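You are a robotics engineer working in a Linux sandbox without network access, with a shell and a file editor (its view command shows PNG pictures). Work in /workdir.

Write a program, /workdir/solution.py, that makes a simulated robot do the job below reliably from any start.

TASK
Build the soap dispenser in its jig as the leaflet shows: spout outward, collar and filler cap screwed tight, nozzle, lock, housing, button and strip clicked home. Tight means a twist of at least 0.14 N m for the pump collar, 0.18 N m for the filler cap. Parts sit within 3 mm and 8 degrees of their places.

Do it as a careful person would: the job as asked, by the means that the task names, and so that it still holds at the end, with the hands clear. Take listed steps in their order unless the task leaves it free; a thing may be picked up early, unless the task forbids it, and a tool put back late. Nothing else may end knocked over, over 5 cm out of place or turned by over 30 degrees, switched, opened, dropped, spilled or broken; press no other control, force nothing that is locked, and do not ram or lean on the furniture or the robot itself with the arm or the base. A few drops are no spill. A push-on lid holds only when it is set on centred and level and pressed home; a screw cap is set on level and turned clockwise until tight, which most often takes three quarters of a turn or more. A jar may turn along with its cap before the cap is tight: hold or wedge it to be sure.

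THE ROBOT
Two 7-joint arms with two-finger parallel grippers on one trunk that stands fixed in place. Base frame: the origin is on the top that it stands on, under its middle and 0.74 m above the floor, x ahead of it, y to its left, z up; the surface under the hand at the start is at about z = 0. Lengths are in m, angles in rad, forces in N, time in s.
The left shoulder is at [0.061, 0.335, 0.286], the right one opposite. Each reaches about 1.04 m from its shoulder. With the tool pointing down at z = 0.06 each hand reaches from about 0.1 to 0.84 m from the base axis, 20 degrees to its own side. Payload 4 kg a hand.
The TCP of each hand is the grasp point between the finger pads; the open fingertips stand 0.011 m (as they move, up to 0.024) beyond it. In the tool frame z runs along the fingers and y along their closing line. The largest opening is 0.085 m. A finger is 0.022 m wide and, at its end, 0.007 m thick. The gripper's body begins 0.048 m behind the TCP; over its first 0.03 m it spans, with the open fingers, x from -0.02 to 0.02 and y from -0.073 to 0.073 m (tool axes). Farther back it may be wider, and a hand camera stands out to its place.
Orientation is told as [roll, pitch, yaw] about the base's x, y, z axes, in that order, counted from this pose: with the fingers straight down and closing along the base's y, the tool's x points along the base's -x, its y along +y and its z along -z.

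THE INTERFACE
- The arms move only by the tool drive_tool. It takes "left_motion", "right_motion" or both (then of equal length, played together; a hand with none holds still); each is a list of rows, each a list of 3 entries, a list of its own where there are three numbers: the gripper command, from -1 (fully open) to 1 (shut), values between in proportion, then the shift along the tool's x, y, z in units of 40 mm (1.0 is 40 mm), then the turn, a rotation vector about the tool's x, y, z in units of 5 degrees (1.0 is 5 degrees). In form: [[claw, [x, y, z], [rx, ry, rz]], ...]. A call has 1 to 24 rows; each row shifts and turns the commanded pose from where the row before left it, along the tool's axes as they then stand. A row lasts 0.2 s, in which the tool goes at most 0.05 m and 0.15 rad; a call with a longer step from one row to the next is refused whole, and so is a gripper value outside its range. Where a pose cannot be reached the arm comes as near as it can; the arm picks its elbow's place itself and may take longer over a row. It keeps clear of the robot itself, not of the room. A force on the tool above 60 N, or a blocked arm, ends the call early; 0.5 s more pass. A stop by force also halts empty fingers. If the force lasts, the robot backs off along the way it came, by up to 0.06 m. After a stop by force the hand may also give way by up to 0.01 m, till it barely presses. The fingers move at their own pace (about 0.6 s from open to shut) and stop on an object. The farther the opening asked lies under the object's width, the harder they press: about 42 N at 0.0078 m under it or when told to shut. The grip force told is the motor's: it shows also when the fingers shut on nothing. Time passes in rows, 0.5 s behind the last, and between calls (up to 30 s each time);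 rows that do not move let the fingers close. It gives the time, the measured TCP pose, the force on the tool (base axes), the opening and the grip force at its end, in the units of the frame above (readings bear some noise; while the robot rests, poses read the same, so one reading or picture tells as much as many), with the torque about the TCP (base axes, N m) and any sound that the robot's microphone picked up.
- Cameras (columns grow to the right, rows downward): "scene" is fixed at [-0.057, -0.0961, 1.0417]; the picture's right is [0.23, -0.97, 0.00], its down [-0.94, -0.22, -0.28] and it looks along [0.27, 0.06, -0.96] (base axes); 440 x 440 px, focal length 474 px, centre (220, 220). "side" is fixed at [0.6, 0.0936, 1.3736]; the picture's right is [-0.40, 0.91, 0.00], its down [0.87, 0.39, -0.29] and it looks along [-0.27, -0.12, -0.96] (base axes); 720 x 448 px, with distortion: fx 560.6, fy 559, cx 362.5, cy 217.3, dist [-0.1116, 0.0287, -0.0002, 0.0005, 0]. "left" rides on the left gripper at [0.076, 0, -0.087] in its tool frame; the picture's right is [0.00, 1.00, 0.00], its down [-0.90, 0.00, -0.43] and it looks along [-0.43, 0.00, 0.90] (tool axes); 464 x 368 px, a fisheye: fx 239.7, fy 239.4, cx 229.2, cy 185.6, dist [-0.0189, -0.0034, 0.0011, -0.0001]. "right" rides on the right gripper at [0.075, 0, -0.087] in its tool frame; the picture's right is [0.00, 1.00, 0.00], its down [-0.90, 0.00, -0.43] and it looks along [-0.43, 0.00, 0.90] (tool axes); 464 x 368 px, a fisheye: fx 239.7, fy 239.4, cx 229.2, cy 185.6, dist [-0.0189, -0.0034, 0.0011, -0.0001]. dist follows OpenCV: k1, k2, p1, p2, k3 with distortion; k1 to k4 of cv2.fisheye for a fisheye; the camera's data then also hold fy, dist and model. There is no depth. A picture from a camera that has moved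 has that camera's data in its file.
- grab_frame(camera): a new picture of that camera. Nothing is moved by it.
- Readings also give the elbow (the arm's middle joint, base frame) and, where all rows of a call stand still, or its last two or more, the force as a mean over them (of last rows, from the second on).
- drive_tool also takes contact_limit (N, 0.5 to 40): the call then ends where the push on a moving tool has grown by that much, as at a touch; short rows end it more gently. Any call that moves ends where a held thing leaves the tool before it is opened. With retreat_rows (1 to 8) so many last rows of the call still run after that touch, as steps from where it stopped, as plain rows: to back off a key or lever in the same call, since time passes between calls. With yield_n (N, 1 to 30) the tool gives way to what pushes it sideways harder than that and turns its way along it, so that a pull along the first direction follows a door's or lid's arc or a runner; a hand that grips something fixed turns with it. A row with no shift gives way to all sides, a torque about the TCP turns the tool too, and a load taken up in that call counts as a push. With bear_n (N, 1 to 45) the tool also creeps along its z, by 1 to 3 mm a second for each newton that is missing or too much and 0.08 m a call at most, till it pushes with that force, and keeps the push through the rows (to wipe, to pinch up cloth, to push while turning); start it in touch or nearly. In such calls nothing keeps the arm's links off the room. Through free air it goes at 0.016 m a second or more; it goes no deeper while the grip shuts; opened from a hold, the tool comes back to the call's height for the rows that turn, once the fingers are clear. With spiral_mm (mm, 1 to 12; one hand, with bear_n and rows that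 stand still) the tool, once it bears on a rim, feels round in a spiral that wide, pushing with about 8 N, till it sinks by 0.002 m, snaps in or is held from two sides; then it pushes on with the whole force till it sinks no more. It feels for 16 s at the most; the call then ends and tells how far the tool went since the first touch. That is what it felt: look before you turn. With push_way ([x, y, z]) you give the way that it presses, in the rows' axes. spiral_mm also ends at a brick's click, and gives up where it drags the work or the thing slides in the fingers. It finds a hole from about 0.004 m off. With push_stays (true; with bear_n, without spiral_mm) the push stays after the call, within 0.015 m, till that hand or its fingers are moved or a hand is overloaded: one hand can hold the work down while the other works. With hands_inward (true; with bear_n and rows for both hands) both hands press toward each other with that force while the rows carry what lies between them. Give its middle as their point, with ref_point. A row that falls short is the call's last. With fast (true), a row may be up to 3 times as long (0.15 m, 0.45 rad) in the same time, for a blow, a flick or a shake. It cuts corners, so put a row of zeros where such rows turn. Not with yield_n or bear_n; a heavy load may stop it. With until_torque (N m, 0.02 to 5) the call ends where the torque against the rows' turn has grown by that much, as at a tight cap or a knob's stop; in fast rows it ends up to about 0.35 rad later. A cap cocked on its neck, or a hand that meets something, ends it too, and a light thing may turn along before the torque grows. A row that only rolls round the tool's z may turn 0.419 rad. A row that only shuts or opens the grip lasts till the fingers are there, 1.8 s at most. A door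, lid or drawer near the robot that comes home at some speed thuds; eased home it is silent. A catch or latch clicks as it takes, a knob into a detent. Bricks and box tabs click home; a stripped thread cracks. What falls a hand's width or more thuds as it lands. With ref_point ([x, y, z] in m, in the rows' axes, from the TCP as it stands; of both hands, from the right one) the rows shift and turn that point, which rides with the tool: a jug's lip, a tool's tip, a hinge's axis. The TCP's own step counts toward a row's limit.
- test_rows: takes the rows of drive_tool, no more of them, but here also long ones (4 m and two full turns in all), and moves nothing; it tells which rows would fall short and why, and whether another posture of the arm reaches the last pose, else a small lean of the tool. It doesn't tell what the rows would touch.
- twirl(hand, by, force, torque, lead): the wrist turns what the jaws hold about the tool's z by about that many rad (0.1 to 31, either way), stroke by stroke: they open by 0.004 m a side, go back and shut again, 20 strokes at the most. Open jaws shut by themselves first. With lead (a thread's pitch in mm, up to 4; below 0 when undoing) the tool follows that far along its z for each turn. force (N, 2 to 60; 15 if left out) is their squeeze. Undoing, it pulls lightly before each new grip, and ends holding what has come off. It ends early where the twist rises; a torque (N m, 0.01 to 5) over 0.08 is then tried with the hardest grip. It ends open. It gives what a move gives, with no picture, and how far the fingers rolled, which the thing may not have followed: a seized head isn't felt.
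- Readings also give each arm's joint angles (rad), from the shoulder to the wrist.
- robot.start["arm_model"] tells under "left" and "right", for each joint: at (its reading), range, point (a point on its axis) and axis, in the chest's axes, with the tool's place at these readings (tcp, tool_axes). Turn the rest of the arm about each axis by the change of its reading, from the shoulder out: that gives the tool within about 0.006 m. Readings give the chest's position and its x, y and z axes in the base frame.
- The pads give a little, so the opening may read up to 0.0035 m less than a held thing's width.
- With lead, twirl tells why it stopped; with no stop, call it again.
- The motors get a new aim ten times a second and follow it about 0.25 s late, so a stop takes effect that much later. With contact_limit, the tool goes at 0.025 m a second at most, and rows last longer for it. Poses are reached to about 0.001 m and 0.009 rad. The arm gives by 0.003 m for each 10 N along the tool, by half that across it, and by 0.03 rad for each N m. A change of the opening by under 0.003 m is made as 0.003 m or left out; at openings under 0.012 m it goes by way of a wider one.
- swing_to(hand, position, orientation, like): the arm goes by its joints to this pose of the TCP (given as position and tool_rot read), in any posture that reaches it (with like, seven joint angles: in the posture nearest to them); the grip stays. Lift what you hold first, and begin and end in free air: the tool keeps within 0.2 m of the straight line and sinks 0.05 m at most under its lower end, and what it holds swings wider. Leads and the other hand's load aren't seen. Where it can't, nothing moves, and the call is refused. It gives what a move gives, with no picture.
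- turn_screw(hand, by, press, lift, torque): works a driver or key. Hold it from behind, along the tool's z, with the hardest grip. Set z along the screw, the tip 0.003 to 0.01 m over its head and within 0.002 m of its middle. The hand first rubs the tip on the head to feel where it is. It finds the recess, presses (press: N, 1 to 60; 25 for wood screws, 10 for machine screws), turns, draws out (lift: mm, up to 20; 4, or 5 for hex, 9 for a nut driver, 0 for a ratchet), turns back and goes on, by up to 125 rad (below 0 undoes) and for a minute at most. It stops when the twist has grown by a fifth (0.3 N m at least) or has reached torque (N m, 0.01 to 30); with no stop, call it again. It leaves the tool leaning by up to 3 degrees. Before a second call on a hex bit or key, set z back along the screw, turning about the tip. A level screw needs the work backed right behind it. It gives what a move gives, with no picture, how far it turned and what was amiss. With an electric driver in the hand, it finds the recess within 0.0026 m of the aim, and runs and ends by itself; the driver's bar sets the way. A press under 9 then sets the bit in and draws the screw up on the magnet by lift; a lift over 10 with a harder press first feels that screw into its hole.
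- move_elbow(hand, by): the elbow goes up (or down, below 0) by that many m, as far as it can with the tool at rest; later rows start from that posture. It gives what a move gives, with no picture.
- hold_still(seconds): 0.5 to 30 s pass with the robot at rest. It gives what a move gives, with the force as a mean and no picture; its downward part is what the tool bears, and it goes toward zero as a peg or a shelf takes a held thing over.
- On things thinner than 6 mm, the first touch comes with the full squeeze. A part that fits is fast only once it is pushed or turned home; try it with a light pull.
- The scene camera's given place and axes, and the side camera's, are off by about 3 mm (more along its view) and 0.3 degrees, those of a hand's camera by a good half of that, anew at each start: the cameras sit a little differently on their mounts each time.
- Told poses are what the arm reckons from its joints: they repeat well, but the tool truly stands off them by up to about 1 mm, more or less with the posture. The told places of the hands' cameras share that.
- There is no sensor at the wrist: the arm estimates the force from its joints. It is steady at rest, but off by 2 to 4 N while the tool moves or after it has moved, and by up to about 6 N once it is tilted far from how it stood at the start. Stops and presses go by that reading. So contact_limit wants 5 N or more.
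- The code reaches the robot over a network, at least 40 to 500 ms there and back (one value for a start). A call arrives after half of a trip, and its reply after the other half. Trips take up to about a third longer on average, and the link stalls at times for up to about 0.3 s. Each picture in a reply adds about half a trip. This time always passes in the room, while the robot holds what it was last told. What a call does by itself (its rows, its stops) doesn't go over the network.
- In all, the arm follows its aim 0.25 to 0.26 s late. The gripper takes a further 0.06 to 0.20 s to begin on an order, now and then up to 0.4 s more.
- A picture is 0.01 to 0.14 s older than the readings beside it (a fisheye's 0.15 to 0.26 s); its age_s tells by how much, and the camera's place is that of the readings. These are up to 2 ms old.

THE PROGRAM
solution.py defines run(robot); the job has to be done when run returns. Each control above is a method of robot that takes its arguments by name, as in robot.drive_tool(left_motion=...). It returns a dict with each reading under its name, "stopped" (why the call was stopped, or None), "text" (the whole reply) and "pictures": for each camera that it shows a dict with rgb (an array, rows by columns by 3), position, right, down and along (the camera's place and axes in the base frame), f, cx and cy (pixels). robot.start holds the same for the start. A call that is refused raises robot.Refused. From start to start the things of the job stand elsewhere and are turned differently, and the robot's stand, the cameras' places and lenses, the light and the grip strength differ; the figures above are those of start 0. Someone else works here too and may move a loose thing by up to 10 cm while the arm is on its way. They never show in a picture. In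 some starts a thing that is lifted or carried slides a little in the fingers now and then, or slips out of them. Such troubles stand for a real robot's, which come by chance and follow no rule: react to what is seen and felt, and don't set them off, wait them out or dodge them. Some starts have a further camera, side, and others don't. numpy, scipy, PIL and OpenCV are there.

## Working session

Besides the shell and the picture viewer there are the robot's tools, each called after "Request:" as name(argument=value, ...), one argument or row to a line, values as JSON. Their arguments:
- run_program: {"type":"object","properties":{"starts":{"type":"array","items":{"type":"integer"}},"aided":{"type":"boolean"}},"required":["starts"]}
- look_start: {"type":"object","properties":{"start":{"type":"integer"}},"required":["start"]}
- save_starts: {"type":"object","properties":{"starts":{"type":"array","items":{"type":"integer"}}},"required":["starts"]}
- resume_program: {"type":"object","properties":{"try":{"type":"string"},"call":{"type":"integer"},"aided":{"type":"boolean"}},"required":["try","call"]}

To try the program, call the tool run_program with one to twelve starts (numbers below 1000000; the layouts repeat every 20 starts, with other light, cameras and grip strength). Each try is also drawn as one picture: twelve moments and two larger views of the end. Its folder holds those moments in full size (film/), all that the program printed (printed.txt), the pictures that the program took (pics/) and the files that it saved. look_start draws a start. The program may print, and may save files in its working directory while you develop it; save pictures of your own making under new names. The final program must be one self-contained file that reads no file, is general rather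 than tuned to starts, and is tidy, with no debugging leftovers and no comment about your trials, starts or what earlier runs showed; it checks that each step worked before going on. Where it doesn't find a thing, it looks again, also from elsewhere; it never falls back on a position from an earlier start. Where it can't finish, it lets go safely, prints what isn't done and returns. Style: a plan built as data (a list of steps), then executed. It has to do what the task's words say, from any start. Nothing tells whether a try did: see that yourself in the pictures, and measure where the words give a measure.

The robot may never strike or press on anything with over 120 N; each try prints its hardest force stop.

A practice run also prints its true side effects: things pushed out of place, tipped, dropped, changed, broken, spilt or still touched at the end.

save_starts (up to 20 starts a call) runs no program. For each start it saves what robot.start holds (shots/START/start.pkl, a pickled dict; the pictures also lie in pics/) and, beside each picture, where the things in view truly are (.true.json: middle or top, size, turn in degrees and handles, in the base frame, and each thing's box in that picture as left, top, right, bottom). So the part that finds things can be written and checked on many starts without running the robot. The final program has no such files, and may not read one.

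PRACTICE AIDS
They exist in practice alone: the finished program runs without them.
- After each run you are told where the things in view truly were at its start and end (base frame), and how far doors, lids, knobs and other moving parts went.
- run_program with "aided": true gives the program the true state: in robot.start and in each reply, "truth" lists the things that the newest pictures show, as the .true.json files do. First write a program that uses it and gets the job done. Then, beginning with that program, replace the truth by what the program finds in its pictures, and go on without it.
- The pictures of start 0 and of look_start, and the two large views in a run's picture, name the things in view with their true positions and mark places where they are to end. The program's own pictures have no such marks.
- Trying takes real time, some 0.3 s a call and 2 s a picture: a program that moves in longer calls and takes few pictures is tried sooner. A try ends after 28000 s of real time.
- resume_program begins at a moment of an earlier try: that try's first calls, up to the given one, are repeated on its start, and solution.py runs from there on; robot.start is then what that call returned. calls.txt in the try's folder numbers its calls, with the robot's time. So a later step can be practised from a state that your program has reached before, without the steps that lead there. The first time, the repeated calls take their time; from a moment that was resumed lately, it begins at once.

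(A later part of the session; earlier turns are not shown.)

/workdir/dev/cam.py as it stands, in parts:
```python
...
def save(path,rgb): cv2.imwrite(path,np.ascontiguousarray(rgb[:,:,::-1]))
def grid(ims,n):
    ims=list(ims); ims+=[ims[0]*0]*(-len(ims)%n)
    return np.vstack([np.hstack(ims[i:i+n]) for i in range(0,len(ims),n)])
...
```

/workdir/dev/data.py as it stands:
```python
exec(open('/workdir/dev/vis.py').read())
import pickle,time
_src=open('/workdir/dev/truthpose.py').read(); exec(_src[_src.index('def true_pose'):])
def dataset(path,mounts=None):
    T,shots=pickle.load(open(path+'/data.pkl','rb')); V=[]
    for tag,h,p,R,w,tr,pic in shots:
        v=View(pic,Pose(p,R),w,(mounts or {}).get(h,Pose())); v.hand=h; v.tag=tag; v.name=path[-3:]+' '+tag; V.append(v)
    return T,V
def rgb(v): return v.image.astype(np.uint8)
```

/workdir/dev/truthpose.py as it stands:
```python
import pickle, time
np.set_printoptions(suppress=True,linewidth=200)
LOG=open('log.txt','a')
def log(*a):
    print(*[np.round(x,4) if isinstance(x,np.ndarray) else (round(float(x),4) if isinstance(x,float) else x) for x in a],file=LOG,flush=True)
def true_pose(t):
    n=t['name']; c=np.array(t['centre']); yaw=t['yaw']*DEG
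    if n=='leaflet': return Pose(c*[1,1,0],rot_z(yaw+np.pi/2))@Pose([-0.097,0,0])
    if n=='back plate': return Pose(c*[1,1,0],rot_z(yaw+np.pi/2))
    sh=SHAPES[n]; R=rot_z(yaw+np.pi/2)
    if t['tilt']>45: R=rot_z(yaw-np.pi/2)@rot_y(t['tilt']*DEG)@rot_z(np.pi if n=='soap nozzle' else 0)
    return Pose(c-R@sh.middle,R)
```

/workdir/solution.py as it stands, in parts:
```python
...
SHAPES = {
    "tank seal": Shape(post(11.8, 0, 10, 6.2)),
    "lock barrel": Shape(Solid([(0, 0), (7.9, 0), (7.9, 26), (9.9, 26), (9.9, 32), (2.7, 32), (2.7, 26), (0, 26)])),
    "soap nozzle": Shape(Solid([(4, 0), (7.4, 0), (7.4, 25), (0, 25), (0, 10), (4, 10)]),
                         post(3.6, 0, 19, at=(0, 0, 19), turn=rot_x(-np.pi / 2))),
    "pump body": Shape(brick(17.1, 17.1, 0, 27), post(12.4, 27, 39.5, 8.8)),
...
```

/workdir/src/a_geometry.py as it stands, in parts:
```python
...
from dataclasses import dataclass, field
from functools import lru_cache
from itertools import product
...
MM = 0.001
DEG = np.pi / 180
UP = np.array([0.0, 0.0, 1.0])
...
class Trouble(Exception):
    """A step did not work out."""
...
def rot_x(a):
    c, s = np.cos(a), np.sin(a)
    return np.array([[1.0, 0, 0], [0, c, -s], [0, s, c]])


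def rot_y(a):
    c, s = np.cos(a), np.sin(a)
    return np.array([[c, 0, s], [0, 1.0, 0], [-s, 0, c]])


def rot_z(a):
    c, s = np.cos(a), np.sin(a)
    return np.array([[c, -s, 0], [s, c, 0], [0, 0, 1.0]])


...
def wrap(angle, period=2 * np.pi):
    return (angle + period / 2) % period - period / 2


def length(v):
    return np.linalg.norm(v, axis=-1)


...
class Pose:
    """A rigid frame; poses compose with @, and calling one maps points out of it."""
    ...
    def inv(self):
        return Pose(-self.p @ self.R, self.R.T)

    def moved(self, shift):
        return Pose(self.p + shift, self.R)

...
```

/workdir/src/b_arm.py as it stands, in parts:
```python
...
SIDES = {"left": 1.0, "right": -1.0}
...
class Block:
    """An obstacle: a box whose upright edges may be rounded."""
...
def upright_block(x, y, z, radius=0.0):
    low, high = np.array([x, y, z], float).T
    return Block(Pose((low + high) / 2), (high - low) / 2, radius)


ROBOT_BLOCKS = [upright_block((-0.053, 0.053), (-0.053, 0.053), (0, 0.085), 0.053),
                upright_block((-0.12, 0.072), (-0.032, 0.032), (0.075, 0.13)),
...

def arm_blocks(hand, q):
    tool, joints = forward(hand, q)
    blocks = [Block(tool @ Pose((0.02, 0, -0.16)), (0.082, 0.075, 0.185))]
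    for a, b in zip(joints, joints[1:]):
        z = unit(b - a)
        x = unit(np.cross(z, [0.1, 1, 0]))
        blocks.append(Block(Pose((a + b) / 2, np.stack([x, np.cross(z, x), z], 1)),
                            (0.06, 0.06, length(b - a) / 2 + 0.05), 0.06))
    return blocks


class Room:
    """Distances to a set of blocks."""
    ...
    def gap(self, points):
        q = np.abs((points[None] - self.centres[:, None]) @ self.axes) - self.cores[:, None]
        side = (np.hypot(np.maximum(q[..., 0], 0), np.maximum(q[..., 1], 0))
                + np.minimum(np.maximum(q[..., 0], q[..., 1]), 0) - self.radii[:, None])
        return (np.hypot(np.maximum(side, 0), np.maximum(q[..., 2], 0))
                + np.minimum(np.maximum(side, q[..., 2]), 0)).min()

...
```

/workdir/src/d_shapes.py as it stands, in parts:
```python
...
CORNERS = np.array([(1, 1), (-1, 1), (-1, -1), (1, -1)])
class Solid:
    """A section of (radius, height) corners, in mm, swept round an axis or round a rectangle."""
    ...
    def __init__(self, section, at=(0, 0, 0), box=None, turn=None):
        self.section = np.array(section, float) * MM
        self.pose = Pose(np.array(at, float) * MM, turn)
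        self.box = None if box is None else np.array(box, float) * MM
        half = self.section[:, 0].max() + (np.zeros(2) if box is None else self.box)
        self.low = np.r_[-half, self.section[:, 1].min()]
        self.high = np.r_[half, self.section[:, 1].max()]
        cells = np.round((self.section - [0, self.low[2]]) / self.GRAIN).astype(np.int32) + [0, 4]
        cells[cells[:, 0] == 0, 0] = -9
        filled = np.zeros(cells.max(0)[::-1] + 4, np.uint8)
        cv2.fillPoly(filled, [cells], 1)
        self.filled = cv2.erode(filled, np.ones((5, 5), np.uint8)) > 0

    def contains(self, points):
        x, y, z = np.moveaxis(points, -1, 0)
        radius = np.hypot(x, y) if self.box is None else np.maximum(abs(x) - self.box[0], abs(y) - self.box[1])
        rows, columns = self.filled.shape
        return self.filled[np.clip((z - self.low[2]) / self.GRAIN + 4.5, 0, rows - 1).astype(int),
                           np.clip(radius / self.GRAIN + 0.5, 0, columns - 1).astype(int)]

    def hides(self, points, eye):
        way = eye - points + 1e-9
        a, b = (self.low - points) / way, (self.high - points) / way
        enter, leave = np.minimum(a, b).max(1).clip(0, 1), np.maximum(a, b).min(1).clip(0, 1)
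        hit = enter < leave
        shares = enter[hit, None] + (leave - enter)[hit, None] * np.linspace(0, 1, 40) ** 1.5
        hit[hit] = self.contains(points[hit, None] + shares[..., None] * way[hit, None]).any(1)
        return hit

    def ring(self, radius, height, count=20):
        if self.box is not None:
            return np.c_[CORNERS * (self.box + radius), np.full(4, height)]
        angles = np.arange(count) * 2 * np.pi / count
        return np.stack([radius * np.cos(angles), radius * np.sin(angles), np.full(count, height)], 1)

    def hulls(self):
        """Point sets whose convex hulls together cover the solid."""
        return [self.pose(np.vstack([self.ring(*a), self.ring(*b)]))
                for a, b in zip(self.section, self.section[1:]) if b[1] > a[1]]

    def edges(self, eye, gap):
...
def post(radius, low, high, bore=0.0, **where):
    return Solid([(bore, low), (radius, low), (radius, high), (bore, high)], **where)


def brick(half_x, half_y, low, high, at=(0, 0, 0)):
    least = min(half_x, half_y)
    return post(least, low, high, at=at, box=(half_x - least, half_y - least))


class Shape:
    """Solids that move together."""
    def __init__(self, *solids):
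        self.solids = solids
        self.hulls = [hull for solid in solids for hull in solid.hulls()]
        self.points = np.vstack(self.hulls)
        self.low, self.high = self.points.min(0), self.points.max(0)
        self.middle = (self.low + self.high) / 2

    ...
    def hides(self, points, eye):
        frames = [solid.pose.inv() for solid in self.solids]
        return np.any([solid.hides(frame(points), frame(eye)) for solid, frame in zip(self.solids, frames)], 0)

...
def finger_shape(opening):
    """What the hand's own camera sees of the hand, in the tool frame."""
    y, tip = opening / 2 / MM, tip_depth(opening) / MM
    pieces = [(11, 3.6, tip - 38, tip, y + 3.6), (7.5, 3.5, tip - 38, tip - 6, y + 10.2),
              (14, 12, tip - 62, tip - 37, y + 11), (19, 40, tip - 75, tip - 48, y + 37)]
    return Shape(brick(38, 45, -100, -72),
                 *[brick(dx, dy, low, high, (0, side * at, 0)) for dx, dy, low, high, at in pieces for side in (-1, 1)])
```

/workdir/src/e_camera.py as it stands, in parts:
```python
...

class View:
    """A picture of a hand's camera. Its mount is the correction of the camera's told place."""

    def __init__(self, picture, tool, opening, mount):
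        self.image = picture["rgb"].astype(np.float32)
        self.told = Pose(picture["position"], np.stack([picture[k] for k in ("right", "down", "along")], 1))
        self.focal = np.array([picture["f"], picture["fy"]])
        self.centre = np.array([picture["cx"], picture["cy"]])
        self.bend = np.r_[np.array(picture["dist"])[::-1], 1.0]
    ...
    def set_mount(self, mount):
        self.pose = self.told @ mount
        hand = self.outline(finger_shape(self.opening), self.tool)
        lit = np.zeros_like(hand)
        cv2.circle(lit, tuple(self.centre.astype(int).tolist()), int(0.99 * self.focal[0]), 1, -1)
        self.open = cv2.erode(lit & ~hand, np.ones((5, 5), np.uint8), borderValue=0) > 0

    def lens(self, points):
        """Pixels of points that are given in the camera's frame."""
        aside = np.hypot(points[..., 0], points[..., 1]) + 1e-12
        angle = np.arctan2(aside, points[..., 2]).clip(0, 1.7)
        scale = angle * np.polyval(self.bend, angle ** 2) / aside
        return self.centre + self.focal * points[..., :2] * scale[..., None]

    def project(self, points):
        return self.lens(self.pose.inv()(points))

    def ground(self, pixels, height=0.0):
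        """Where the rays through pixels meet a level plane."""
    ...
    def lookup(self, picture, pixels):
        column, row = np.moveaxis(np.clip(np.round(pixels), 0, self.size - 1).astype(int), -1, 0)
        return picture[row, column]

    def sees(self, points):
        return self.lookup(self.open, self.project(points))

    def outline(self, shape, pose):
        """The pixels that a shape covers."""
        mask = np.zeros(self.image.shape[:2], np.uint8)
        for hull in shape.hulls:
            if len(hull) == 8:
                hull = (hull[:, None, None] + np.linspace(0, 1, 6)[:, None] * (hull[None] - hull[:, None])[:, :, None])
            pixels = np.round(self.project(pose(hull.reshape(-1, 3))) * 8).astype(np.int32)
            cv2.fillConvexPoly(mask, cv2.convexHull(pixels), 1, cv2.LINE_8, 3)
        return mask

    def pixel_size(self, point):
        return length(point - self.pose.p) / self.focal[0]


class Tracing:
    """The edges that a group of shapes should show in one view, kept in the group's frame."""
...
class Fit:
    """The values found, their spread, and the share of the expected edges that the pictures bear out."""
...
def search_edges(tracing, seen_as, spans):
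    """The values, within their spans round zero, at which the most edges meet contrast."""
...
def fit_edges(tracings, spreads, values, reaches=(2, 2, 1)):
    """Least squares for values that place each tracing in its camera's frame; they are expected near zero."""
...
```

View /workdir/pics/t.png

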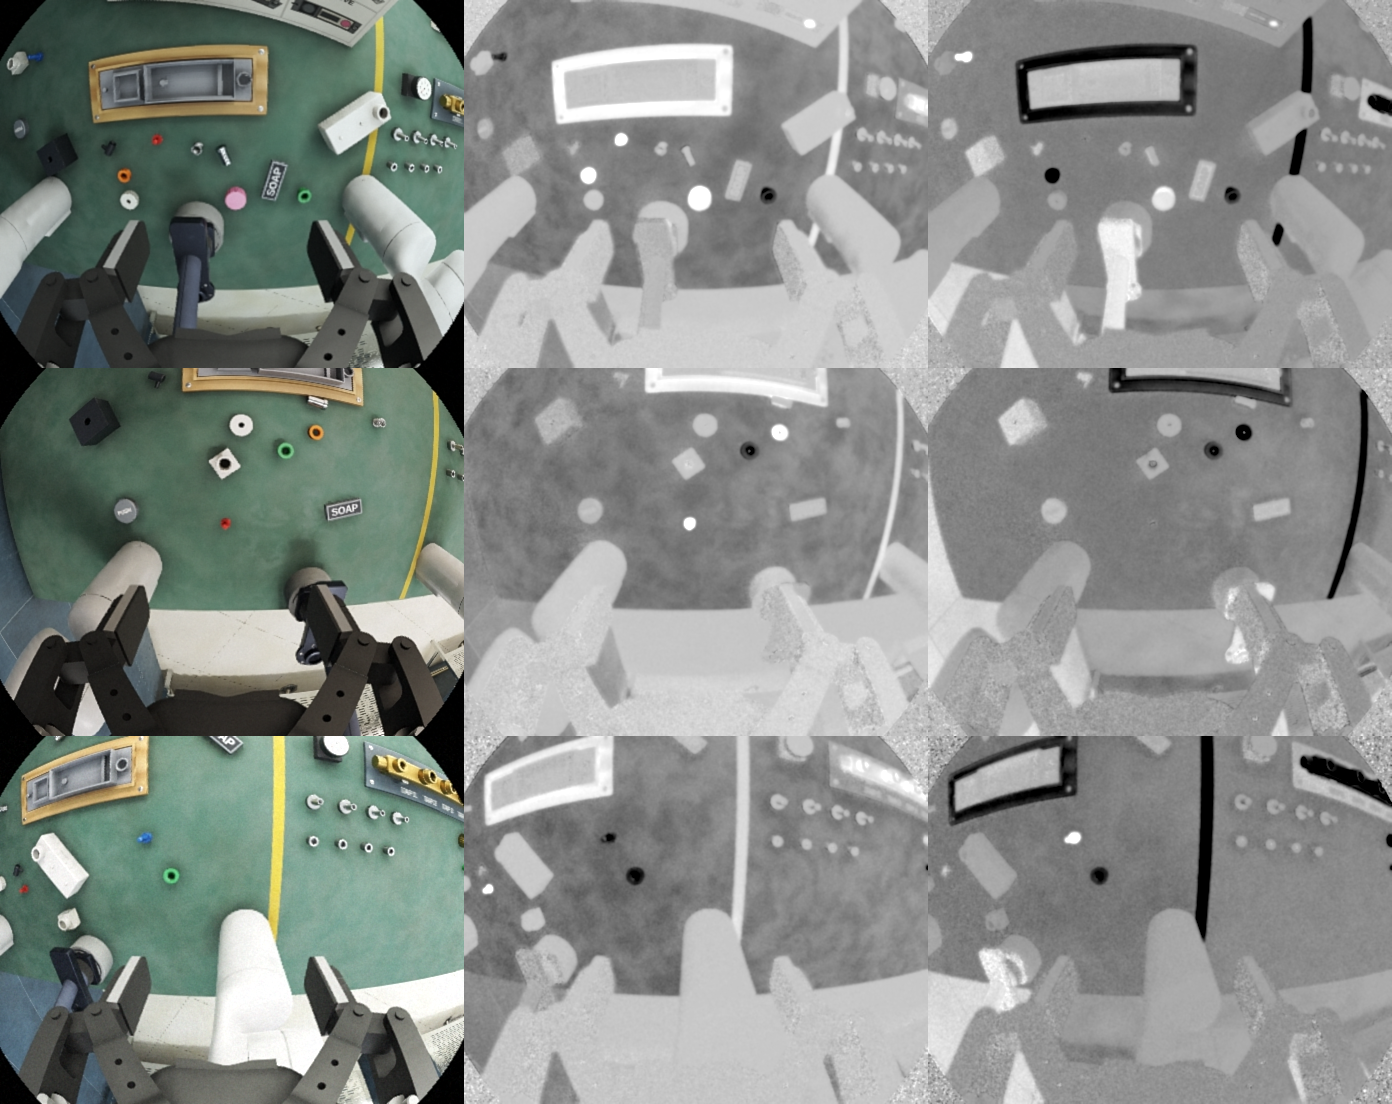

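```bash
cd /workdir && python3 - <<'E'
s=open('src/b_arm.py').read()
a=s.index('ROBOT_BLOCKS = ['); b=s.index('def arm_blocks')
s=s[:a]+s[b:]
open('src/b_arm.py','w').write(s)
s=open('src/e_camera.py').read()
s=s.replace('''    def lens(self, points):''','''    @cached_property
    def tone(self):
        """Red and blue against green, and brightness, in logarithms and as compared with the green mat."""
        red, green, blue = np.moveaxis(np.log(cv2.GaussianBlur(self.image, (0, 0), 0.7) + 12), 2, 0)
        tone = np.dstack([red - green, blue - green, (red + green + blue) / 3])
        mat = self.open & (tone[..., 0] < -0.1) & (tone[..., 1] < -0.03)
        return tone - np.median(tone[mat if mat.any() else self.open], 0)

    @cached_property
    def marks(self):
        """From -1 where the mat shows to 1 where something else does; shadows do not count."""
        hue = self.tone[..., :2] / GREY
        mat = (length(hue) < 0.6)[..., None] * self.open[..., None] * np.float32([1, 1])
        local = cv2.blur(hue * mat, (41, 41)) / (cv2.blur(mat, (41, 41)) + 0.02)
        return np.clip(4 * length(hue - local) / length(1 - local) - 1.9, -1, 1).astype(np.float32)

    def lens(self, points):''')
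s=s.replace('''class View:''','''GREY = np.float32([0.22, 0.12])


class View:''')
s=s.replace('''    def outline(self, shape, pose):
        """The pixels that a shape covers."""
        mask = np.zeros(self.image.shape[:2], np.uint8)
        for hull in shape.hulls:
            if len(hull) == 8:
                hull = (hull[:, None, None] + np.linspace(0, 1, 6)[:, None] * (hull[None] - hull[:, None])[:, :, None])
            pixels = np.round(self.project(pose(hull.reshape(-1, 3))) * 8).astype(np.int32)
            cv2.fillConvexPoly(mask, cv2.convexHull(pixels), 1, cv2.LINE_8, 3)
        return mask
''','''    def cover(self, things):
        """The pixels that these shapes cover at their poses."""
        mask = np.zeros(self.image.shape[:2], np.uint8)
        for shape, pose in things:
            for face in shape.faces:
                points = self.pose.inv()(pose(face))
                if (points[:, 2] > 0).any():
                    cv2.fillPoly(mask, [np.round(self.lens(points) * 8).astype(np.int32)], 1, cv2.LINE_8, 3)
        return mask

    def patch(self, shape, pose, border):
        """A small shape's outline in a patch of its own, and the patch's first pixel."""
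        pixels = self.project(pose(shape.points))
        corner = np.floor(pixels.min(0)).astype(int) - border
        mask = np.zeros((np.ceil(pixels.max(0)).astype(int) + border + 1 - corner)[::-1], np.uint8)
        for hull in np.split(np.round((pixels - corner) * 8).astype(np.int32), shape.breaks):
            cv2.fillConvexPoly(mask, cv2.convexHull(hull), 1, cv2.LINE_8, 3)
        return mask, corner
''')
s=s.replace("hand = self.outline(finger_shape(self.opening), self.tool)","hand = self.cover([(finger_shape(self.opening), self.tool)])")
open('src/e_camera.py','w').write(s)
s=open('src/a_geometry.py').read()
s=s.replace("from functools import lru_cache","from functools import cached_property, lru_cache")
open('src/a_geometry.py','w').write(s)
s=open('src/d_shapes.py').read()
s=s.replace('''    def hulls(self):
        """Point sets whose convex hulls together cover the solid."""
        return [self.pose(np.vstack([self.ring(*a), self.ring(*b)]))
                for a, b in zip(self.section, self.section[1:]) if b[1] > a[1]]
''','''    def bands(self):
        """The lower and upper ring of each stretch of the outer wall."""
        return [self.pose([self.ring(*a), self.ring(*b)])
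                for a, b in zip(self.section, self.section[1:]) if b[1] > a[1]]
''')
s=s.replace('''        self.hulls = [hull for solid in solids for hull in solid.hulls()]
        self.points = np.vstack(self.hulls)
''','''        self.bands = [band for solid in solids for band in solid.bands()]
        self.points = np.vstack([band.reshape(-1, 3) for band in self.bands])
        self.breaks = np.cumsum([band.size // 3 for band in self.bands])[:-1]
''')
s=s.replace('''    def contains(self, points):
        return np.any([solid.contains(solid.pose.inv()(points)) for solid in self.solids], 0)
''','''    @cached_property
    def faces(self):
        """Polygons that enclose the shape, with points along their sides, as a fisheye bends them."""
        faces = []
        for band in self.bands:
            low, high = band[:, ::1 + band.shape[1] // 20]
            faces += [low, high] + [np.array([low[k - 1], low[k], high[k], high[k - 1]]) for k in range(len(low))]
        return [np.linspace(face, np.roll(face, -1, 0), 8, False, axis=1).reshape(-1, 3) for face in faces]
''')
open('src/d_shapes.py','w').write(s)
E
cat > src/f_parts.py <<'E'


# ---------------------------------------------------------------- the workplace and the kit, in mm

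ROBOT = Shape(post(53, 0, 85), brick(96, 32, 75, 130, (-24, 0, 0)), brick(111, 30, 100, 1200, (-89, 0, 0)),
              *[post(50, 0, 340, at=(60, 330 * side, 0)) for side in SIDES.values()])
BOARD = Shape(brick(56, 150, 0, 10), Solid([(34.7, 10), (39.7, 10), (39.7, 16), (34.7, 16)], box=(0, 92)),
              *[post(3.9, 10, 11.5, at=(46 * i, 140.4 * j, 0)) for i, j in CORNERS])
PLATE = Shape(brick(33, 125, 10, 14),
              Solid([(25.5, 14), (29.7, 14), (29.7, 37.4), (27.9, 37.4), (25.5, 33)], (0, -32.35, 0), (0, 37.6)),
              brick(25.5, 3, 14, 24, (0, -77, 0)),
              Solid([(17.4, 14), (26, 14), (26, 19.8), (23.2, 26.2), (19.25, 26.2), (17.4, 21.8)], (0, 70.3, 0), (0, 0)),
              Solid([(8.1, 14), (11.4, 14), (11.4, 26.6), (8.9, 26.6), (8.1, 24.5)], (0, -113.4, 0)),
              Solid([(0, 14), (3.8, 14), (3.8, 21.5), (3.1, 23), (0, 23)], (0, 112.8, 0)),
              Solid([(0, 14), (5.6, 14), (5.6, 21), (5.0, 22), (0, 22)], (0, 9.6, 0)))
LEAFLET_FACE = brick(160, 210, -4, 0, (89.5, 0, 132.6), rot_y(-56 * DEG))
LEAFLET = Shape(LEAFLET_FACE, brick(92, 210, 0, 3, (101, 0, 0)), brick(45, 210, 0, 130, (148, 0, 0)))
SURROUNDINGS = [upright_block((0.375, 1), (-2, 2), (0, 2)), upright_block((-1, 1), (0.61, 1), (0, 2)),
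                upright_block((0.15, 1), (-1, -0.42), (0, 0.28))]
OWN_SIDE = (-0.37, 0.6)


class Part:
    """A part, in a frame on its underside whose x is the line on which the fingers close on it.

    tone: its colour as View.tone tells it; ways: how many ways round it fits, 0 if it is round;
    width: what the pads span; tip: the fingertips' height on it; lying: how it lies, as (tilt, spin).
    """

    def __init__(self, name, solids, tone, ways, width, tip, lying=()):
        self.name, self.shape, self.tone = name, Shape(*solids), np.array(tone)
        self.ways, self.width, self.tip = ways, width * MM, tip * MM
        self.rests = [self.resting(tilt * DEG, spin * DEG) for tilt, spin in [(0, 0), *lying]]

    def resting(self, tilt, spin):
        pose = Pose(R=rot_x(tilt) @ rot_z(spin))
        return pose.moved(-np.r_[pose(self.shape.middle)[:2], pose(self.shape.points)[:, 2].min()])


SEAL = Part("tank seal", [post(11.8, 0, 10, 6.2)], (0.61, -0.55, 0.05), 0, 22.9, 6)
LOCK = Part("lock barrel", [Solid([(0, 0), (7.9, 0), (7.9, 26), (9.9, 26), (9.9, 32), (2.7, 32), (2.7, 26), (0, 26)])],
            (0.2, 0.1, 0.25), 0, 19.7, 23, [(85.6, 0)])
NOZZLE = Part("soap nozzle", [Solid([(4, 0), (7.4, 0), (7.4, 25), (0, 25), (0, 10), (4, 10)]),
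                              post(3.6, 0, 19, at=(0, 0, 19), turn=rot_x(-np.pi / 2))],
              (0.18, 0.13, -0.5), 1, 14.8, 12, [(90, 101), (90, -101)])
BODY = Part("pump body", [brick(17.1, 17.1, 0, 27), post(12.4, 27, 39.5, 8.8)], (0.24, 0.09, 0.5), 4, 33.9, 16)
VALVE = Part("check valve", [Solid([(0, 0), (8.4, 0), (8.4, 3), (4.1, 3), (4.1, 19.5), (0, 19.5)])],
             (1.1, 0.0, -0.2), 0, 8.1, 15)
SPRING = Part("pump spring", [post(8, 0, 21, 6.2)], (0.2, 0.1, 0.0), 0, 15.9, 15)
PISTON = Part("blue piston", [Solid([(0, 0), (8.4, 0), (8.4, 9.5), (4, 9.5), (4, 38), (0, 38)])],
              (-0.27, 0.53, -0.15), 0, 8.1, 26)
COLLAR = Part("pump collar", [Solid([(13, 0), (16.9, 0), (16.9, 14), (4.5, 14), (4.5, 12), (13, 12)])],
              (0.23, 0.11, 0.7), 0, 33.4, 3)
HOUSING = Part("pump housing", [brick(29, 29, 0, 48), post(5.8, 47.8, 48.1)], (0.2, 0.16, -0.5), 4, 58, 33)
BUTTON = Part("push button", [Solid([(4.3, 0), (22, 0), (22, 13.5), (20.6, 15), (0, 15), (0, 10), (4.3, 10)])],
              (0.21, 0.14, 0.3), 0, 43.5, 3)
TANK = Part("soap tank", [brick(25.1, 62.7, 0, 39.5), post(13.5, 39.5, 55.5, 9.3, at=(0, -41.5, 0)),
                          post(2.6, 39.5, 44.5), post(2.6, 39.5, 44.5, at=(0, 45.3, 0))], (0.25, 0.11, 0.8), 1, 49.9, 24)
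STRIP = Part("front strip", [brick(14, 36, 0, 11)], (0.2, 0.15, 0.05), 2, 28.1, 3)
SIEVE = Part("filler sieve", [Solid([(0, 0), (8.7, 0), (8.7, 14), (12.5, 14), (12.5, 21), (7.7, 21), (7, 3), (0, 3)])],
             (-0.33, -0.25, 0.05), 0, 24.6, 16)
CAP = Part("filler cap", [Solid([(14.5, 0), (18.1, 0), (18.1, 18), (0, 18), (0, 15), (14.5, 15)])],
           (0.49, 0.28, 0.67), 0, 35.7, 6)
KIT = [SEAL, LOCK, NOZZLE, BODY, VALVE, SPRING, PISTON, COLLAR, HOUSING, BUTTON, TANK, STRIP, SIEVE, CAP]
E
python3 - <<'E'
s=open('/workdir/src/d_shapes.py').read()
s=s.replace('''def brick(half_x, half_y, low, high, at=(0, 0, 0)):
    least = min(half_x, half_y)
    return post(least, low, high, at=at, box=(half_x - least, half_y - least))''','''def brick(half_x, half_y, low, high, at=(0, 0, 0), turn=None):
    least = min(half_x, half_y)
    return post(least, low, high, at=at, box=(half_x - least, half_y - least), turn=turn)''')
# analytic containment for plain sections; no raster
a=s.index("        cells = np.round("); b=s.index("    def hides(self, points, eye):\n        way")
s=s[:a]+'''
    @cached_property
    def filled(self):
        """The section as a raster, drawn in a little so that the solid does not hide its own surface."""
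        cells = np.round((self.section - [0, self.low[2]]) / self.GRAIN).astype(np.int32) + [0, 4]
        cells[cells[:, 0] == 0, 0] = -9
        filled = np.zeros(cells.max(0)[::-1] + 4, np.uint8)
        cv2.fillPoly(filled, [cells], 1)
        return cv2.erode(filled, np.ones((5, 5), np.uint8)) > 0

    def contains(self, points):
        x, y, z = np.moveaxis(points, -1, 0)
        radius = np.hypot(x, y) if self.box is None else np.maximum(abs(x) - self.box[0], abs(y) - self.box[1])
        rows, columns = self.filled.shape
        return self.filled[np.clip((z - self.low[2]) / self.GRAIN + 4.5, 0, rows - 1).astype(int),
                           np.clip(radius / self.GRAIN + 0.5, 0, columns - 1).astype(int)]

'''+s[b:]
open('/workdir/src/d_shapes.py','w').write(s)
E
cat > src/g_bench.py <<'E'


# ---------------------------------------------------------------- what is known of the workplace

def blocks_of(shape, pose):
    return [Block(pose @ solid.pose @ Pose((solid.low + solid.high) / 2), (solid.high - solid.low) / 2,
                  solid.high[0] if solid.box is None else 0.0) for solid in shape.solids]


class Bench:
    """The jig, the leaflet and the parts: loose ones in the base frame, seated ones in the plate's."""

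    def __init__(self):
        self.board = self.plate = self.leaflet = None
        self.loose, self.seated = {}, {}

    def assembly(self):
        return [(PLATE, Pose())] + [(part.shape, pose) for part, pose in self.seated.items()]

    def fixtures(self):
        found = [(ROBOT, Pose())]
        if self.board is not None:
            found += [(BOARD, self.board)] + [(shape, self.plate @ pose) for shape, pose in self.assembly()]
        return found + ([] if self.leaflet is None else [(LEAFLET, self.leaflet)])

    def things(self, but=None):
        return self.fixtures() + [(part.shape, pose) for part, pose in self.loose.items() if part is not but]

    def blocks(self, but=None):
        blocks = [block for thing in self.things(but) for block in blocks_of(*thing)]
        if self.board is not None:
            blocks += [Block(self.board @ block.pose, block.half) for block in SURROUNDINGS]
        return blocks
E
cat > src/h_find.py <<'E'


# ---------------------------------------------------------------- finding the jig and the leaflet

CELL = 0.004
MAP = np.stack(np.meshgrid(np.arange(-0.1, 1.1, CELL), np.arange(-0.7, 0.8, CELL), [0.0]), -1)[:, :, 0]


def slid(pose, values):
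    """A pose shifted by the first three values and turned about the vertical by the fourth."""
    return Pose(pose.p + values[:3], rot_z(values[3]) @ pose.R)


def top_views(views, pictures, height):
    """The pictures laid on a level map; NaN where a camera does not see it."""
    pixels = [view.project(MAP + UP * height) for view in views]
    return np.array([np.where(view.lookup(view.open, at), view.lookup(picture, at), np.nan)
                     for view, picture, at in zip(views, pictures, pixels)], np.float32)


def best_match(chart, pattern, yaws):
    """The level pose at which a pattern, a function of x and y, agrees best with a map, and how well."""
    reach = 75
    cells = np.stack(np.meshgrid(*[np.arange(-reach, reach + 1) * CELL] * 2), -1)
    found = []
    for yaw in yaws:
        kernel = pattern(*np.moveaxis(cells @ rot_z(yaw)[:2, :2], -1, 0)).astype(np.float32)
        merit = cv2.filter2D(chart, -1, kernel / abs(kernel).sum(), borderType=cv2.BORDER_CONSTANT)
        found.append((merit.max(), Pose(MAP.reshape(-1, 3)[merit.argmax()], rot_z(yaw))))
    return max(found, key=lambda match: match[0])


def settle(views, pose, members, spans, others=(), spreads=(0.003, 0.003, 0.001, 0.05)):
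    """Shapes that move together, slid from pose till their edges meet those in the views."""
    for search in (True, False):
        tracings = [Tracing(view, pose, members, others) for view in views]
        pairs = [(t, lambda v, t=t, at=pose: t.view.pose.inv() @ slid(at, v)) for t in tracings if len(t.points) > 12]
        if not pairs:
            return pose, Fit(np.zeros(4), np.array(spreads), 0.0, 0)
        if search:
            pose = slid(pose, search_edges(*max(pairs, key=lambda pair: len(pair[0].points)), np.array(spans)))
    fit = fit_edges(pairs, spreads, np.zeros(4))
    return slid(pose, fit.values), fit


def find_jig(views):
    """The jig's wooden rim shows where it is."""
    def rim(x, y):
        out = np.maximum(abs(x) - 0.056, abs(y) - 0.15)
        return np.select([out < -0.022, out < 0, out < 0.016], [-0.5, 1, -0.5], 0)

    wood = [(view.tone[..., 0] > 0.2) & (view.tone[..., 1] < -0.04) for view in views]
    layers = top_views(views, wood, 0.01)
    chart = np.nansum(2 * layers - 1, 0) / np.isfinite(layers).sum(0).clip(1)
    merit, pose = best_match(chart.astype(np.float32), rim, np.arange(-40, 41, 4) * DEG)
    if merit < 0.35:
        raise Trouble("the jig is not in sight")
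    view = min(views, key=lambda v: length(v.pose.p - pose.p) - v.sees(pose(BOARD.points)).mean())
    return settle([view], pose, [(BOARD, Pose())], (0.006, 0.006, 0, 0.05))[0]


def find_leaflet(views, board):
    """The leaflet is the large thing that covers the mat in every view."""
    def foot(x, y):
        out = np.maximum(-x, abs(y) - 0.21)
        return np.select([x > 0.12, out < -0.03, out < 0, out < 0.016], [0, 0.3, 1, -1], 0)

    layers = top_views(views, [view.marks for view in views], 0.0)
    chart = np.where(np.isfinite(layers).any(0), np.nan_to_num(layers, nan=1.0).min(0), 0)
    x, y, _ = np.moveaxis(board.inv()(MAP), -1, 0)
    chart[(x > 0.375) | (y < OWN_SIDE[0]) | (y > OWN_SIDE[1])] = 0
    merit, pose = best_match(chart.astype(np.float32), foot, np.arange(-45, 46, 3) * DEG)
    if merit < 0.4:
        return None
    front = [view for view in views if (pose @ LEAFLET_FACE.pose).inv()(view.pose.p)[2] > 0.05]
    return settle(front, pose, [(Shape(LEAFLET_FACE), Pose())], (0.008, 0.012, 0, 0.04),
                  spreads=(0.01, 0.01, 0.002, 0.05))[0]


# ---------------------------------------------------------------- telling the loose parts by outline and colour

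BORDER = 4
MATCH = 0.5


def window(picture, corner, shape):
    """A patch of a picture, with zeros where it juts out."""
    shift = np.float32([[1, 0, -corner[0]], [0, 1, -corner[1]]])
    return cv2.warpAffine(picture, shift, tuple(shape[1::-1]), flags=cv2.INTER_NEAREST)


def colour_miss(part, tone):
    hue = length(tone[:2] - part.tone[:2]) / (0.06 + 0.3 * length(part.tone[:2]))
    return 0.1 * hue ** 2 + min(0.2, 0.5 * (tone[2] - part.tone[2]) ** 2)


class Spotter:
    """Looks for parts in one view, in the pixels that nothing known accounts for."""

    def __init__(self, view, bench):
        self.view = view
        pixels = np.stack(np.meshgrid(*map(np.arange, view.size)), -1)
        x, y, _ = np.moveaxis(bench.board.inv()(view.ground(pixels)), -1, 0)
        line = (y < OWN_SIDE[0] + 0.04) & (view.tone[..., 1] < -0.08) & (view.tone[..., 0] > 0)
        self.marks = view.marks * (view.open & (x < 0.375) & (y < OWN_SIDE[1]))
        self.strike(line.astype(np.uint8))
        self.strike(view.cover(bench.fixtures()))
        self.bench = bench

    def strike(self, mask):
        self.marks[(cv2.dilate(mask, np.ones((3, 3), np.uint8)) > 0) & (self.marks > 0)] = 0

    def match(self, part, pose, play):
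        """How well a part's outline fits within play pixels of a pose, where, and how much of it is in sight."""
        view, middle = self.view, pose(part.shape.middle)
        way = view.pose.p - middle
        if length(way[:2]) > 1.2 * way[2] or not view.sees(middle):
            return 0.0, pose, 0.0
        mask, corner = view.patch(part.shape, pose, BORDER)
        rim = cv2.dilate(mask, cv2.getStructuringElement(cv2.MORPH_ELLIPSE, (7, 7))) - mask
        kernel = np.float32(mask / mask.sum() - rim / rim.sum()) / 2
        merits = cv2.matchTemplate(window(self.marks, corner - play, np.add(mask.shape, 2 * play)), kernel, cv2.TM_CCORR)
        _, merit, _, at = cv2.minMaxLoc(merits)
        shift = np.array(at) - play
        marks = window(self.marks, corner + shift, mask.shape)
        shown = (mask > 0) & (marks > 0)
        if shown.any():
            merit -= colour_miss(part, np.median(window(view.tone, corner + shift, mask.shape)[shown], 0))
        there = view.ground(view.project(middle) + shift, middle[2])
        return merit, pose.moved(there - middle), (marks[mask + rim > 0] != 0).mean()

    def guesses(self, parts):
        """For each patch of colour on our side of the line, the best pose of each part that it could be."""
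        view = self.view
        solid = cv2.morphologyEx(np.uint8(self.marks > 0), cv2.MORPH_OPEN, np.ones((2, 2), np.uint8))
        count, labels, stats, centres = cv2.connectedComponentsWithStats(solid)
        for k in range(1, count):
            spot = view.ground(centres[k], 0.012)
            area = stats[k, cv2.CC_STAT_AREA] * view.pixel_size(spot) ** 2
            if area < 7e-5 or self.bench.board.inv()(spot)[1] < OWN_SIDE[0]:
                continue
            tones = view.tone[labels == k]
            for part in parts:
                size = np.sort(part.shape.high - part.shape.low)
                if area < 0.3 * size[0] * size[1] or np.percentile(length(tones[:, :2] - part.tone[:2]), 15) > 0.25:
                    continue
                play = 2 + int(max(0, stats[k, 2:4].max() - size[2] / view.pixel_size(spot)) / 2)
                for rest in part.rests:
                    yield part, self.best_turn(part, rest, centres[k], min(play, 30))

    def best_turn(self, part, rest, pixel, play):
        spot = self.view.ground(pixel, rest(part.shape.middle)[2]) * [1, 1, 0]

        def tried(yaw):
            return *self.match(part, Pose(spot, rot_z(yaw)) @ rest, play), yaw

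        ways = part.ways if rest is part.rests[0] else 1
        if ways == 0:
            return tried(0.0)[1]
        best = max(map(tried, np.arange(0, 360 / ways, 15) * DEG), key=lambda match: match[0])
        return max([best] + [tried(best[3] + turn * DEG) for turn in (-5, 5)], key=lambda match: match[0])[1]


def verdict(spotters, part, pose):
    """How well the views that show the place bear out a part there; None if none shows it."""
    matches = [(*spotter.match(part, pose, 2), spotter.view.pixel_size(pose.p)) for spotter in spotters]
    weights = np.array([(shown > 0.6) * shown ** 4 / pixel ** 2 for _, _, shown, pixel in matches])
    return weights @ [merit / max(shown, 0.6) for merit, _, shown, _ in matches] / weights.sum() if weights.any() else None


def overlap(part, pose, other, other_pose):
    return Room(blocks_of(other.shape, other_pose)).gap(pose([part.shape.middle])) < 0.006


def take_stock(bench, views, wanted):
    """Forgets the parts that the views show to be gone, and looks for those whose places are not known."""
    spotters = [Spotter(view, bench) for view in views]

    def note(part, pose):
        bench.loose[part] = pose
        for spotter in spotters:
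            spotter.strike(spotter.view.cover([(part.shape, pose)]))

    for part, pose in list(bench.loose.items()):
        merit = verdict(spotters, part, pose)
        if merit is not None and merit < 0.6 * MATCH:
            del bench.loose[part]
    for part, pose in list(bench.loose.items()):
        note(part, pose)
    for _ in range(2):
        missing = [part for part in wanted if part not in bench.loose]
        guesses = [guess for spotter in spotters for guess in spotter.guesses(missing)] if missing else []
        ranked = sorted([(verdict(spotters, *guess) or 0.0, *guess) for guess in guesses], key=lambda g: -g[0])
        for merit, part, pose in ranked:
            if merit > MATCH and part not in bench.loose and not any(overlap(part, pose, *t) for t in bench.loose.items()):
                note(part, pose)
                bench.merits[part] = merit
        bench.ranked = ranked if ranked else getattr(bench, 'ranked', [])
E
python3 - <<'E'
s=open('/workdir/dev/truthpose.py').read()
s=s.replace("    sh=SHAPES[n]; R","    sh=PARTS[n].shape; R").replace("def true_pose(t):","def true_pose(t):\n    PARTS={p.name:p for p in KIT}")
open('/workdir/dev/truthpose.py','w').write(s)
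E
cat > /tmp/s.py <<'E'
exec(open('/workdir/dev/data.py').read())
ims=[]
for path in sys.argv[1:]:
    T,V=dataset(path); S=[v for v in V if v.tag=='survey']; b=Bench(); b.merits={}; t0=time.time()
    b.board=b.plate=find_jig(S); t1=time.time(); b.leaflet=find_leaflet(S,b.board); t2=time.time()
    J=true_pose(T['back plate']); L=true_pose(T['leaflet'])
    print(path[-3:],'jig',(b.board.p-J.p)/MM,'%.1f'%(b.board.yaw/DEG),'leaf',(b.leaflet.p-L.p)/MM,'%.1f'%((b.leaflet.yaw-L.yaw)/DEG))
    take_stock(b,S,KIT); print('  times %.1f %.1f %.1f'%(t1-t0,t2-t1,time.time()-t2))
    out=[]
    for p in KIT:
        if p not in b.loose: out.append(p.name.split()[1]+' MISSING'); continue
        P=b.loose[p]; c=np.array(T[p.name]['centre']); e=length((P(p.shape.middle)-c)[:2])/MM; Q=true_pose(T[p.name])
        ang=np.arccos(np.clip(P.R[:,2]@Q.R[:,2],-1,1))/DEG if T[p.name]['tilt']>45 else (wrap(P.yaw-Q.yaw,2*np.pi/p.ways)/DEG if p.ways else 0)
        rival=max([m for m,q,R in b.ranked if (q is p)!=(length((R(q.shape.middle)-c)[:2])<0.012)],default=0)
        out.append('%s %.2f/%.2f e%.0f a%.0f'%(p.name.split()[1],b.merits[p],rival,e,ang))
    print('  '+'; '.join(out))
    for v in (S[2],S[7]):
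        im=rgb(v).copy(); m=v.cover(b.things()); im[cv2.morphologyEx(m,cv2.MORPH_GRADIENT,np.ones((2,2),np.uint8))>0]=(255,0,255); ims.append(im)
save('/workdir/pics/t.png',grid(ims[:9],3))
E
python3 /tmp/s.py runs/018_start1*
```

```text
102 jig [ 1.47  4.02 -2.63] 0.3 leaf [1.87 8.19 0.47] 0.0
  times 0.6 0.6 9.7
  seal 0.55/-1.08 e5 a0; barrel 0.59/0.68 e5 a95; nozzle 0.65/0.49 e1 a7; body 0.82/0.69 e2 a-1; valve 0.56/-0.83 e4 a0; spring 0.77/0.68 e3 a0; piston 0.64/-0.71 e2 a0; collar 0.75/0.66 e3 a0; housing 0.70/0.39 e5 a0; button 0.83/0.69 e1 a0; tank 0.84/0.28 e3 a-179; strip 0.84/0.56 e4 a0; sieve 0.70/0.06 e4 a0; cap 0.58/0.48 e3 a0
105 jig [2.21 1.61 1.58] 0.1 leaf [4.3  9.58 7.78] 0.5
  times 0.3 0.5 8.9
  seal 0.50/0.00 e1 a0; barrel 0.66/0.00 e344 a125; nozzle 0.62/0.00 e2 a3; body 0.76/0.00 e2 a0; valve 0.52/0.00 e5 a0; spring 0.78/0.00 e3 a0; piston MISSING; collar 0.80/0.00 e4 a0; housing 0.74/0.00 e1 a1; button 0.80/0.00 e2 a0; tank 0.80/0.00 e2 a-1; strip 0.84/0.00 e1 a-2; sieve 0.70/0.00 e2 a0; cap 0.50/0.00 e6 a0
110 jig [-0.58  2.54 -1.99] 0.1 leaf [-0.28 -4.99 -2.26] 0.2
  times 0.3 0.4 11.3
  seal 0.59/-1.28 e2 a0; barrel 0.53/0.58 e4 a95; nozzle 0.61/0.53 e4 a6; body 0.84/0.70 e3 a1; valve 0.65/-0.83 e3 a0; spring 0.79/0.58 e2 a0; piston 0.65/-0.71 e2 a0; collar 0.85/0.62 e2 a0; housing 0.74/0.42 e2 a1; button 0.88/0.70 e4 a0; tank 0.79/0.32 e3 a3; strip 0.84/0.47 e2 a-2; sieve 0.64/0.00 e1 a0; cap 0.61/0.43 e2 a0
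113 jig [ 1.68  3.75 -1.06] 0.1 leaf [ 2.92 -1.39 -1.16] -0.2
  times 0.3 0.4 13.9
  seal 0.59/-1.11 e0 a0; barrel 0.66/0.70 e2 a95; nozzle 0.67/0.51 e4 a6; body 0.82/0.70 e4 a1; valve 0.63/-0.91 e3 a0; spring 0.78/0.62 e4 a0; piston 0.56/-0.76 e2 a0; collar 0.83/0.70 e3 a0; housing 0.79/0.43 e4 a-1; button 0.87/0.70 e4 a0; tank 0.82/0.56 e2 a-180; strip 0.85/0.45 e5 a0; sieve 0.70/0.00 e2 a0; cap 0.61/0.25 e5 a0
```

View /workdir/pics/t.png

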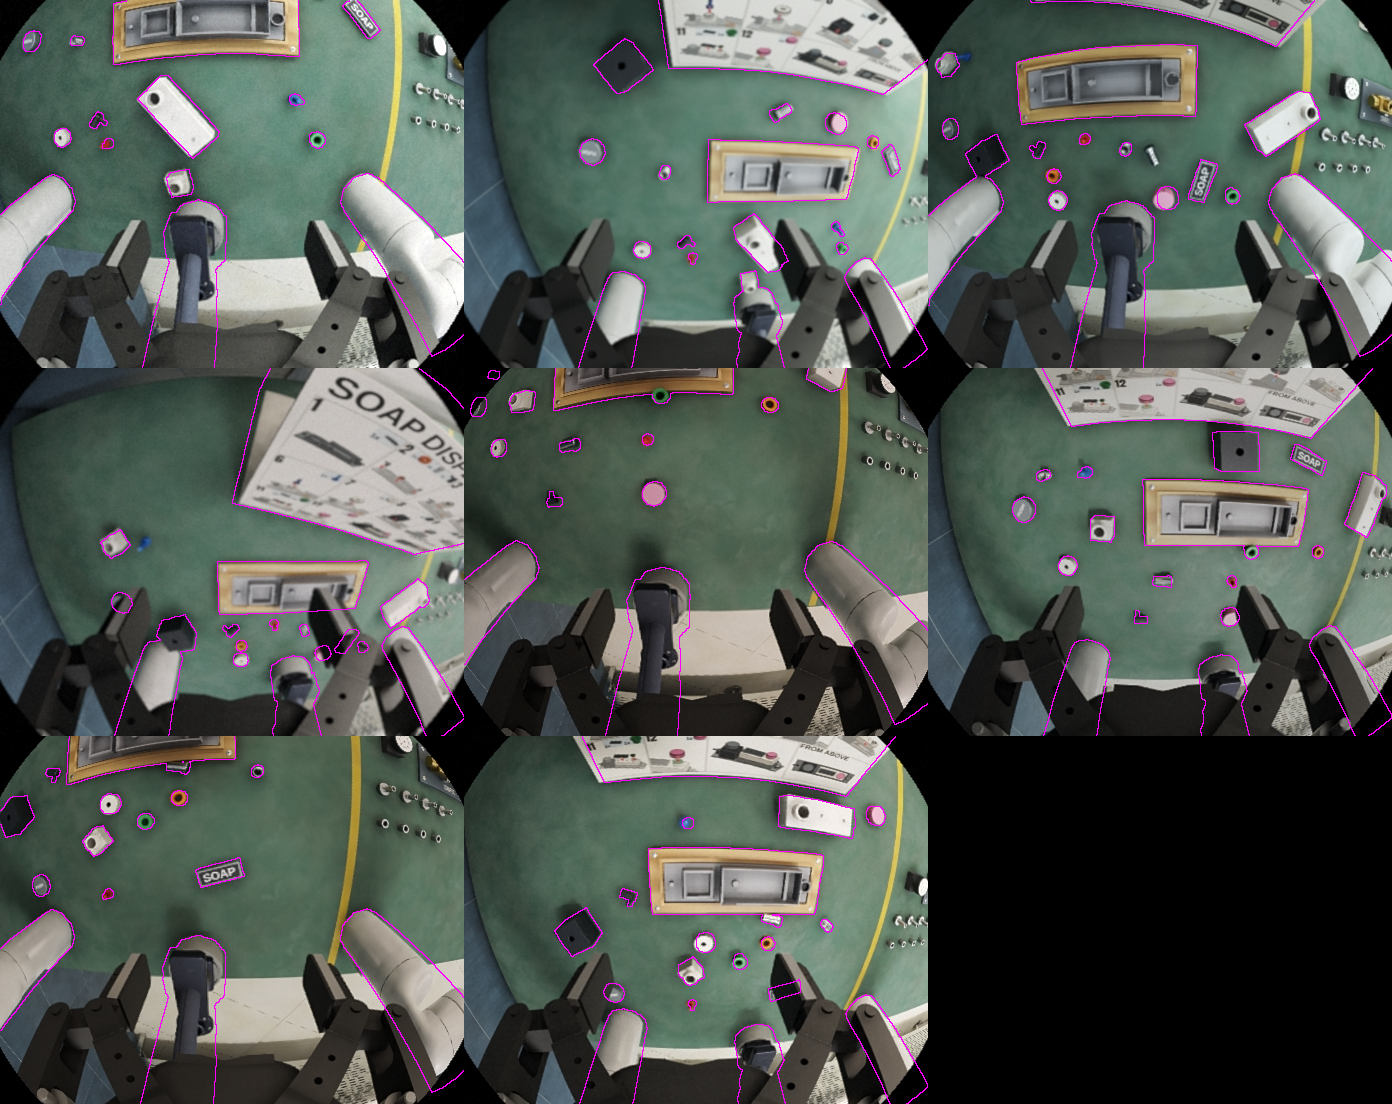

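```bash
cd /workdir && python3 - <<'E'
s=open('src/e_camera.py').read()
s=s.replace('''        return np.clip(4 * length(hue - local) / length(1 - local) - 1.9, -1, 1).astype(np.float32)
''','''        change = length(hue - local)
        full = np.maximum(length(1 - local), 0.8 * cv2.dilate(change, np.ones((5, 5), np.uint8)))
        return np.clip(4 * change / full - 1.9, -1, 1).astype(np.float32)
''')
open('src/e_camera.py','w').write(s)
s=open('dev/truthpose.py').read()
s=s.replace("R=rot_z(yaw-np.pi/2)@rot_y","R=rot_z(yaw-np.pi/2*(n=='soap nozzle'))@rot_y")
open('dev/truthpose.py','w').write(s)
E
python3 /tmp/s.py runs/018_start1*; cat > /tmp/s2.py <<'E'
exec(open('/workdir/dev/data.py').read())
ims=[]
for path in sys.argv[2:]:
    T,V=dataset(path); n=sys.argv[1]; c=np.array(T[n]['centre'])
    for v in V:
        d=v.pose.p-c
        if v.tag in('survey',n) and length(d[:2])<1.2*d[2] and v.sees(c):
            px=tuple(map(float,v.project(c))); r=int(0.03/v.pixel_size(c))
            a=cv2.resize(cv2.getRectSubPix(rgb(v),(2*r,2*r),px),(140,140),interpolation=cv2.INTER_CUBIC); m=cv2.resize(cv2.getRectSubPix(v.marks,(2*r,2*r),px),(140,140),interpolation=cv2.INTER_NEAREST)
            ims.append(np.vstack([a,np.repeat((m*127+128).astype(np.uint8)[...,None],3,2)]))
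save('/workdir/pics/t.png',grid(ims,9))
E
python3 /tmp/s2.py "lock barrel" runs/018_start1*
```

```text
102 jig [ 1.47  4.02 -2.63] 0.3 leaf [1.87 8.19 0.47] 0.0
  times 0.3 0.5 10.2
  seal 0.75/0.00 e4 a0; barrel 0.59/0.68 e5 a170; nozzle 0.65/0.49 e1 a7; body 0.82/0.69 e2 a-1; valve 0.76/-2.34 e1 a0; spring 0.77/0.68 e3 a0; piston 0.74/-1.08 e2 a0; collar 0.75/0.66 e3 a0; housing 0.70/0.39 e5 a0; button 0.83/0.69 e1 a0; tank 0.84/0.28 e3 a-179; strip 0.84/0.56 e4 a0; sieve 0.59/-0.04 e5 a0; cap 0.67/0.44 e3 a0
105 jig [2.21 1.61 1.58] 0.1 leaf [4.3  9.58 7.78] 0.5
  times 0.3 0.5 8.4
  seal 0.72/0.11 e3 a0; barrel 0.66/0.66 e344 a143; nozzle 0.62/0.50 e2 a3; body 0.76/0.64 e2 a0; valve 0.72/-2.08 e3 a0; spring 0.78/0.63 e3 a0; piston 0.70/-1.11 e1 a0; collar 0.80/0.62 e4 a0; housing 0.74/0.39 e1 a1; button 0.80/0.64 e2 a0; tank 0.79/0.29 e2 a-1; strip 0.84/0.40 e1 a-2; sieve 0.68/0.16 e2 a0; cap 0.67/0.27 e2 a0
110 jig [-0.58  2.54 -1.99] 0.1 leaf [-0.28 -4.99 -2.26] 0.2
  times 0.3 0.5 10.3
  seal 0.77/0.00 e2 a0; barrel 0.52/0.00 e4 a170; nozzle 0.61/0.00 e4 a6; body 0.84/0.00 e3 a1; valve 0.74/0.00 e3 a0; spring 0.79/0.00 e2 a0; piston 0.80/0.00 e2 a0; collar 0.85/0.00 e2 a0; housing 0.74/0.00 e2 a1; button 0.88/0.00 e4 a0; tank 0.79/0.00 e3 a3; strip 0.84/0.00 e2 a-2; sieve MISSING; cap 0.75/0.00 e3 a0
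113 jig [ 1.68  3.75 -1.06] 0.1 leaf [ 2.92 -1.39 -1.16] -0.2
  times 0.6 0.8 9.4
  seal 0.75/-2.04 e4 a0; barrel 0.64/0.62 e5 a170; nozzle 0.67/0.51 e4 a6; body 0.82/0.70 e4 a1; valve 0.79/-2.79 e1 a0; spring 0.78/0.62 e4 a0; piston 0.78/-1.38 e4 a0; collar 0.83/0.58 e3 a0; housing 0.79/0.43 e4 a-1; button 0.87/0.70 e4 a0; tank 0.82/0.56 e2 a-180; strip 0.85/0.45 e5 a0; sieve 0.60/0.00 e1 a0; cap 0.79/0.15 e4 a0
```

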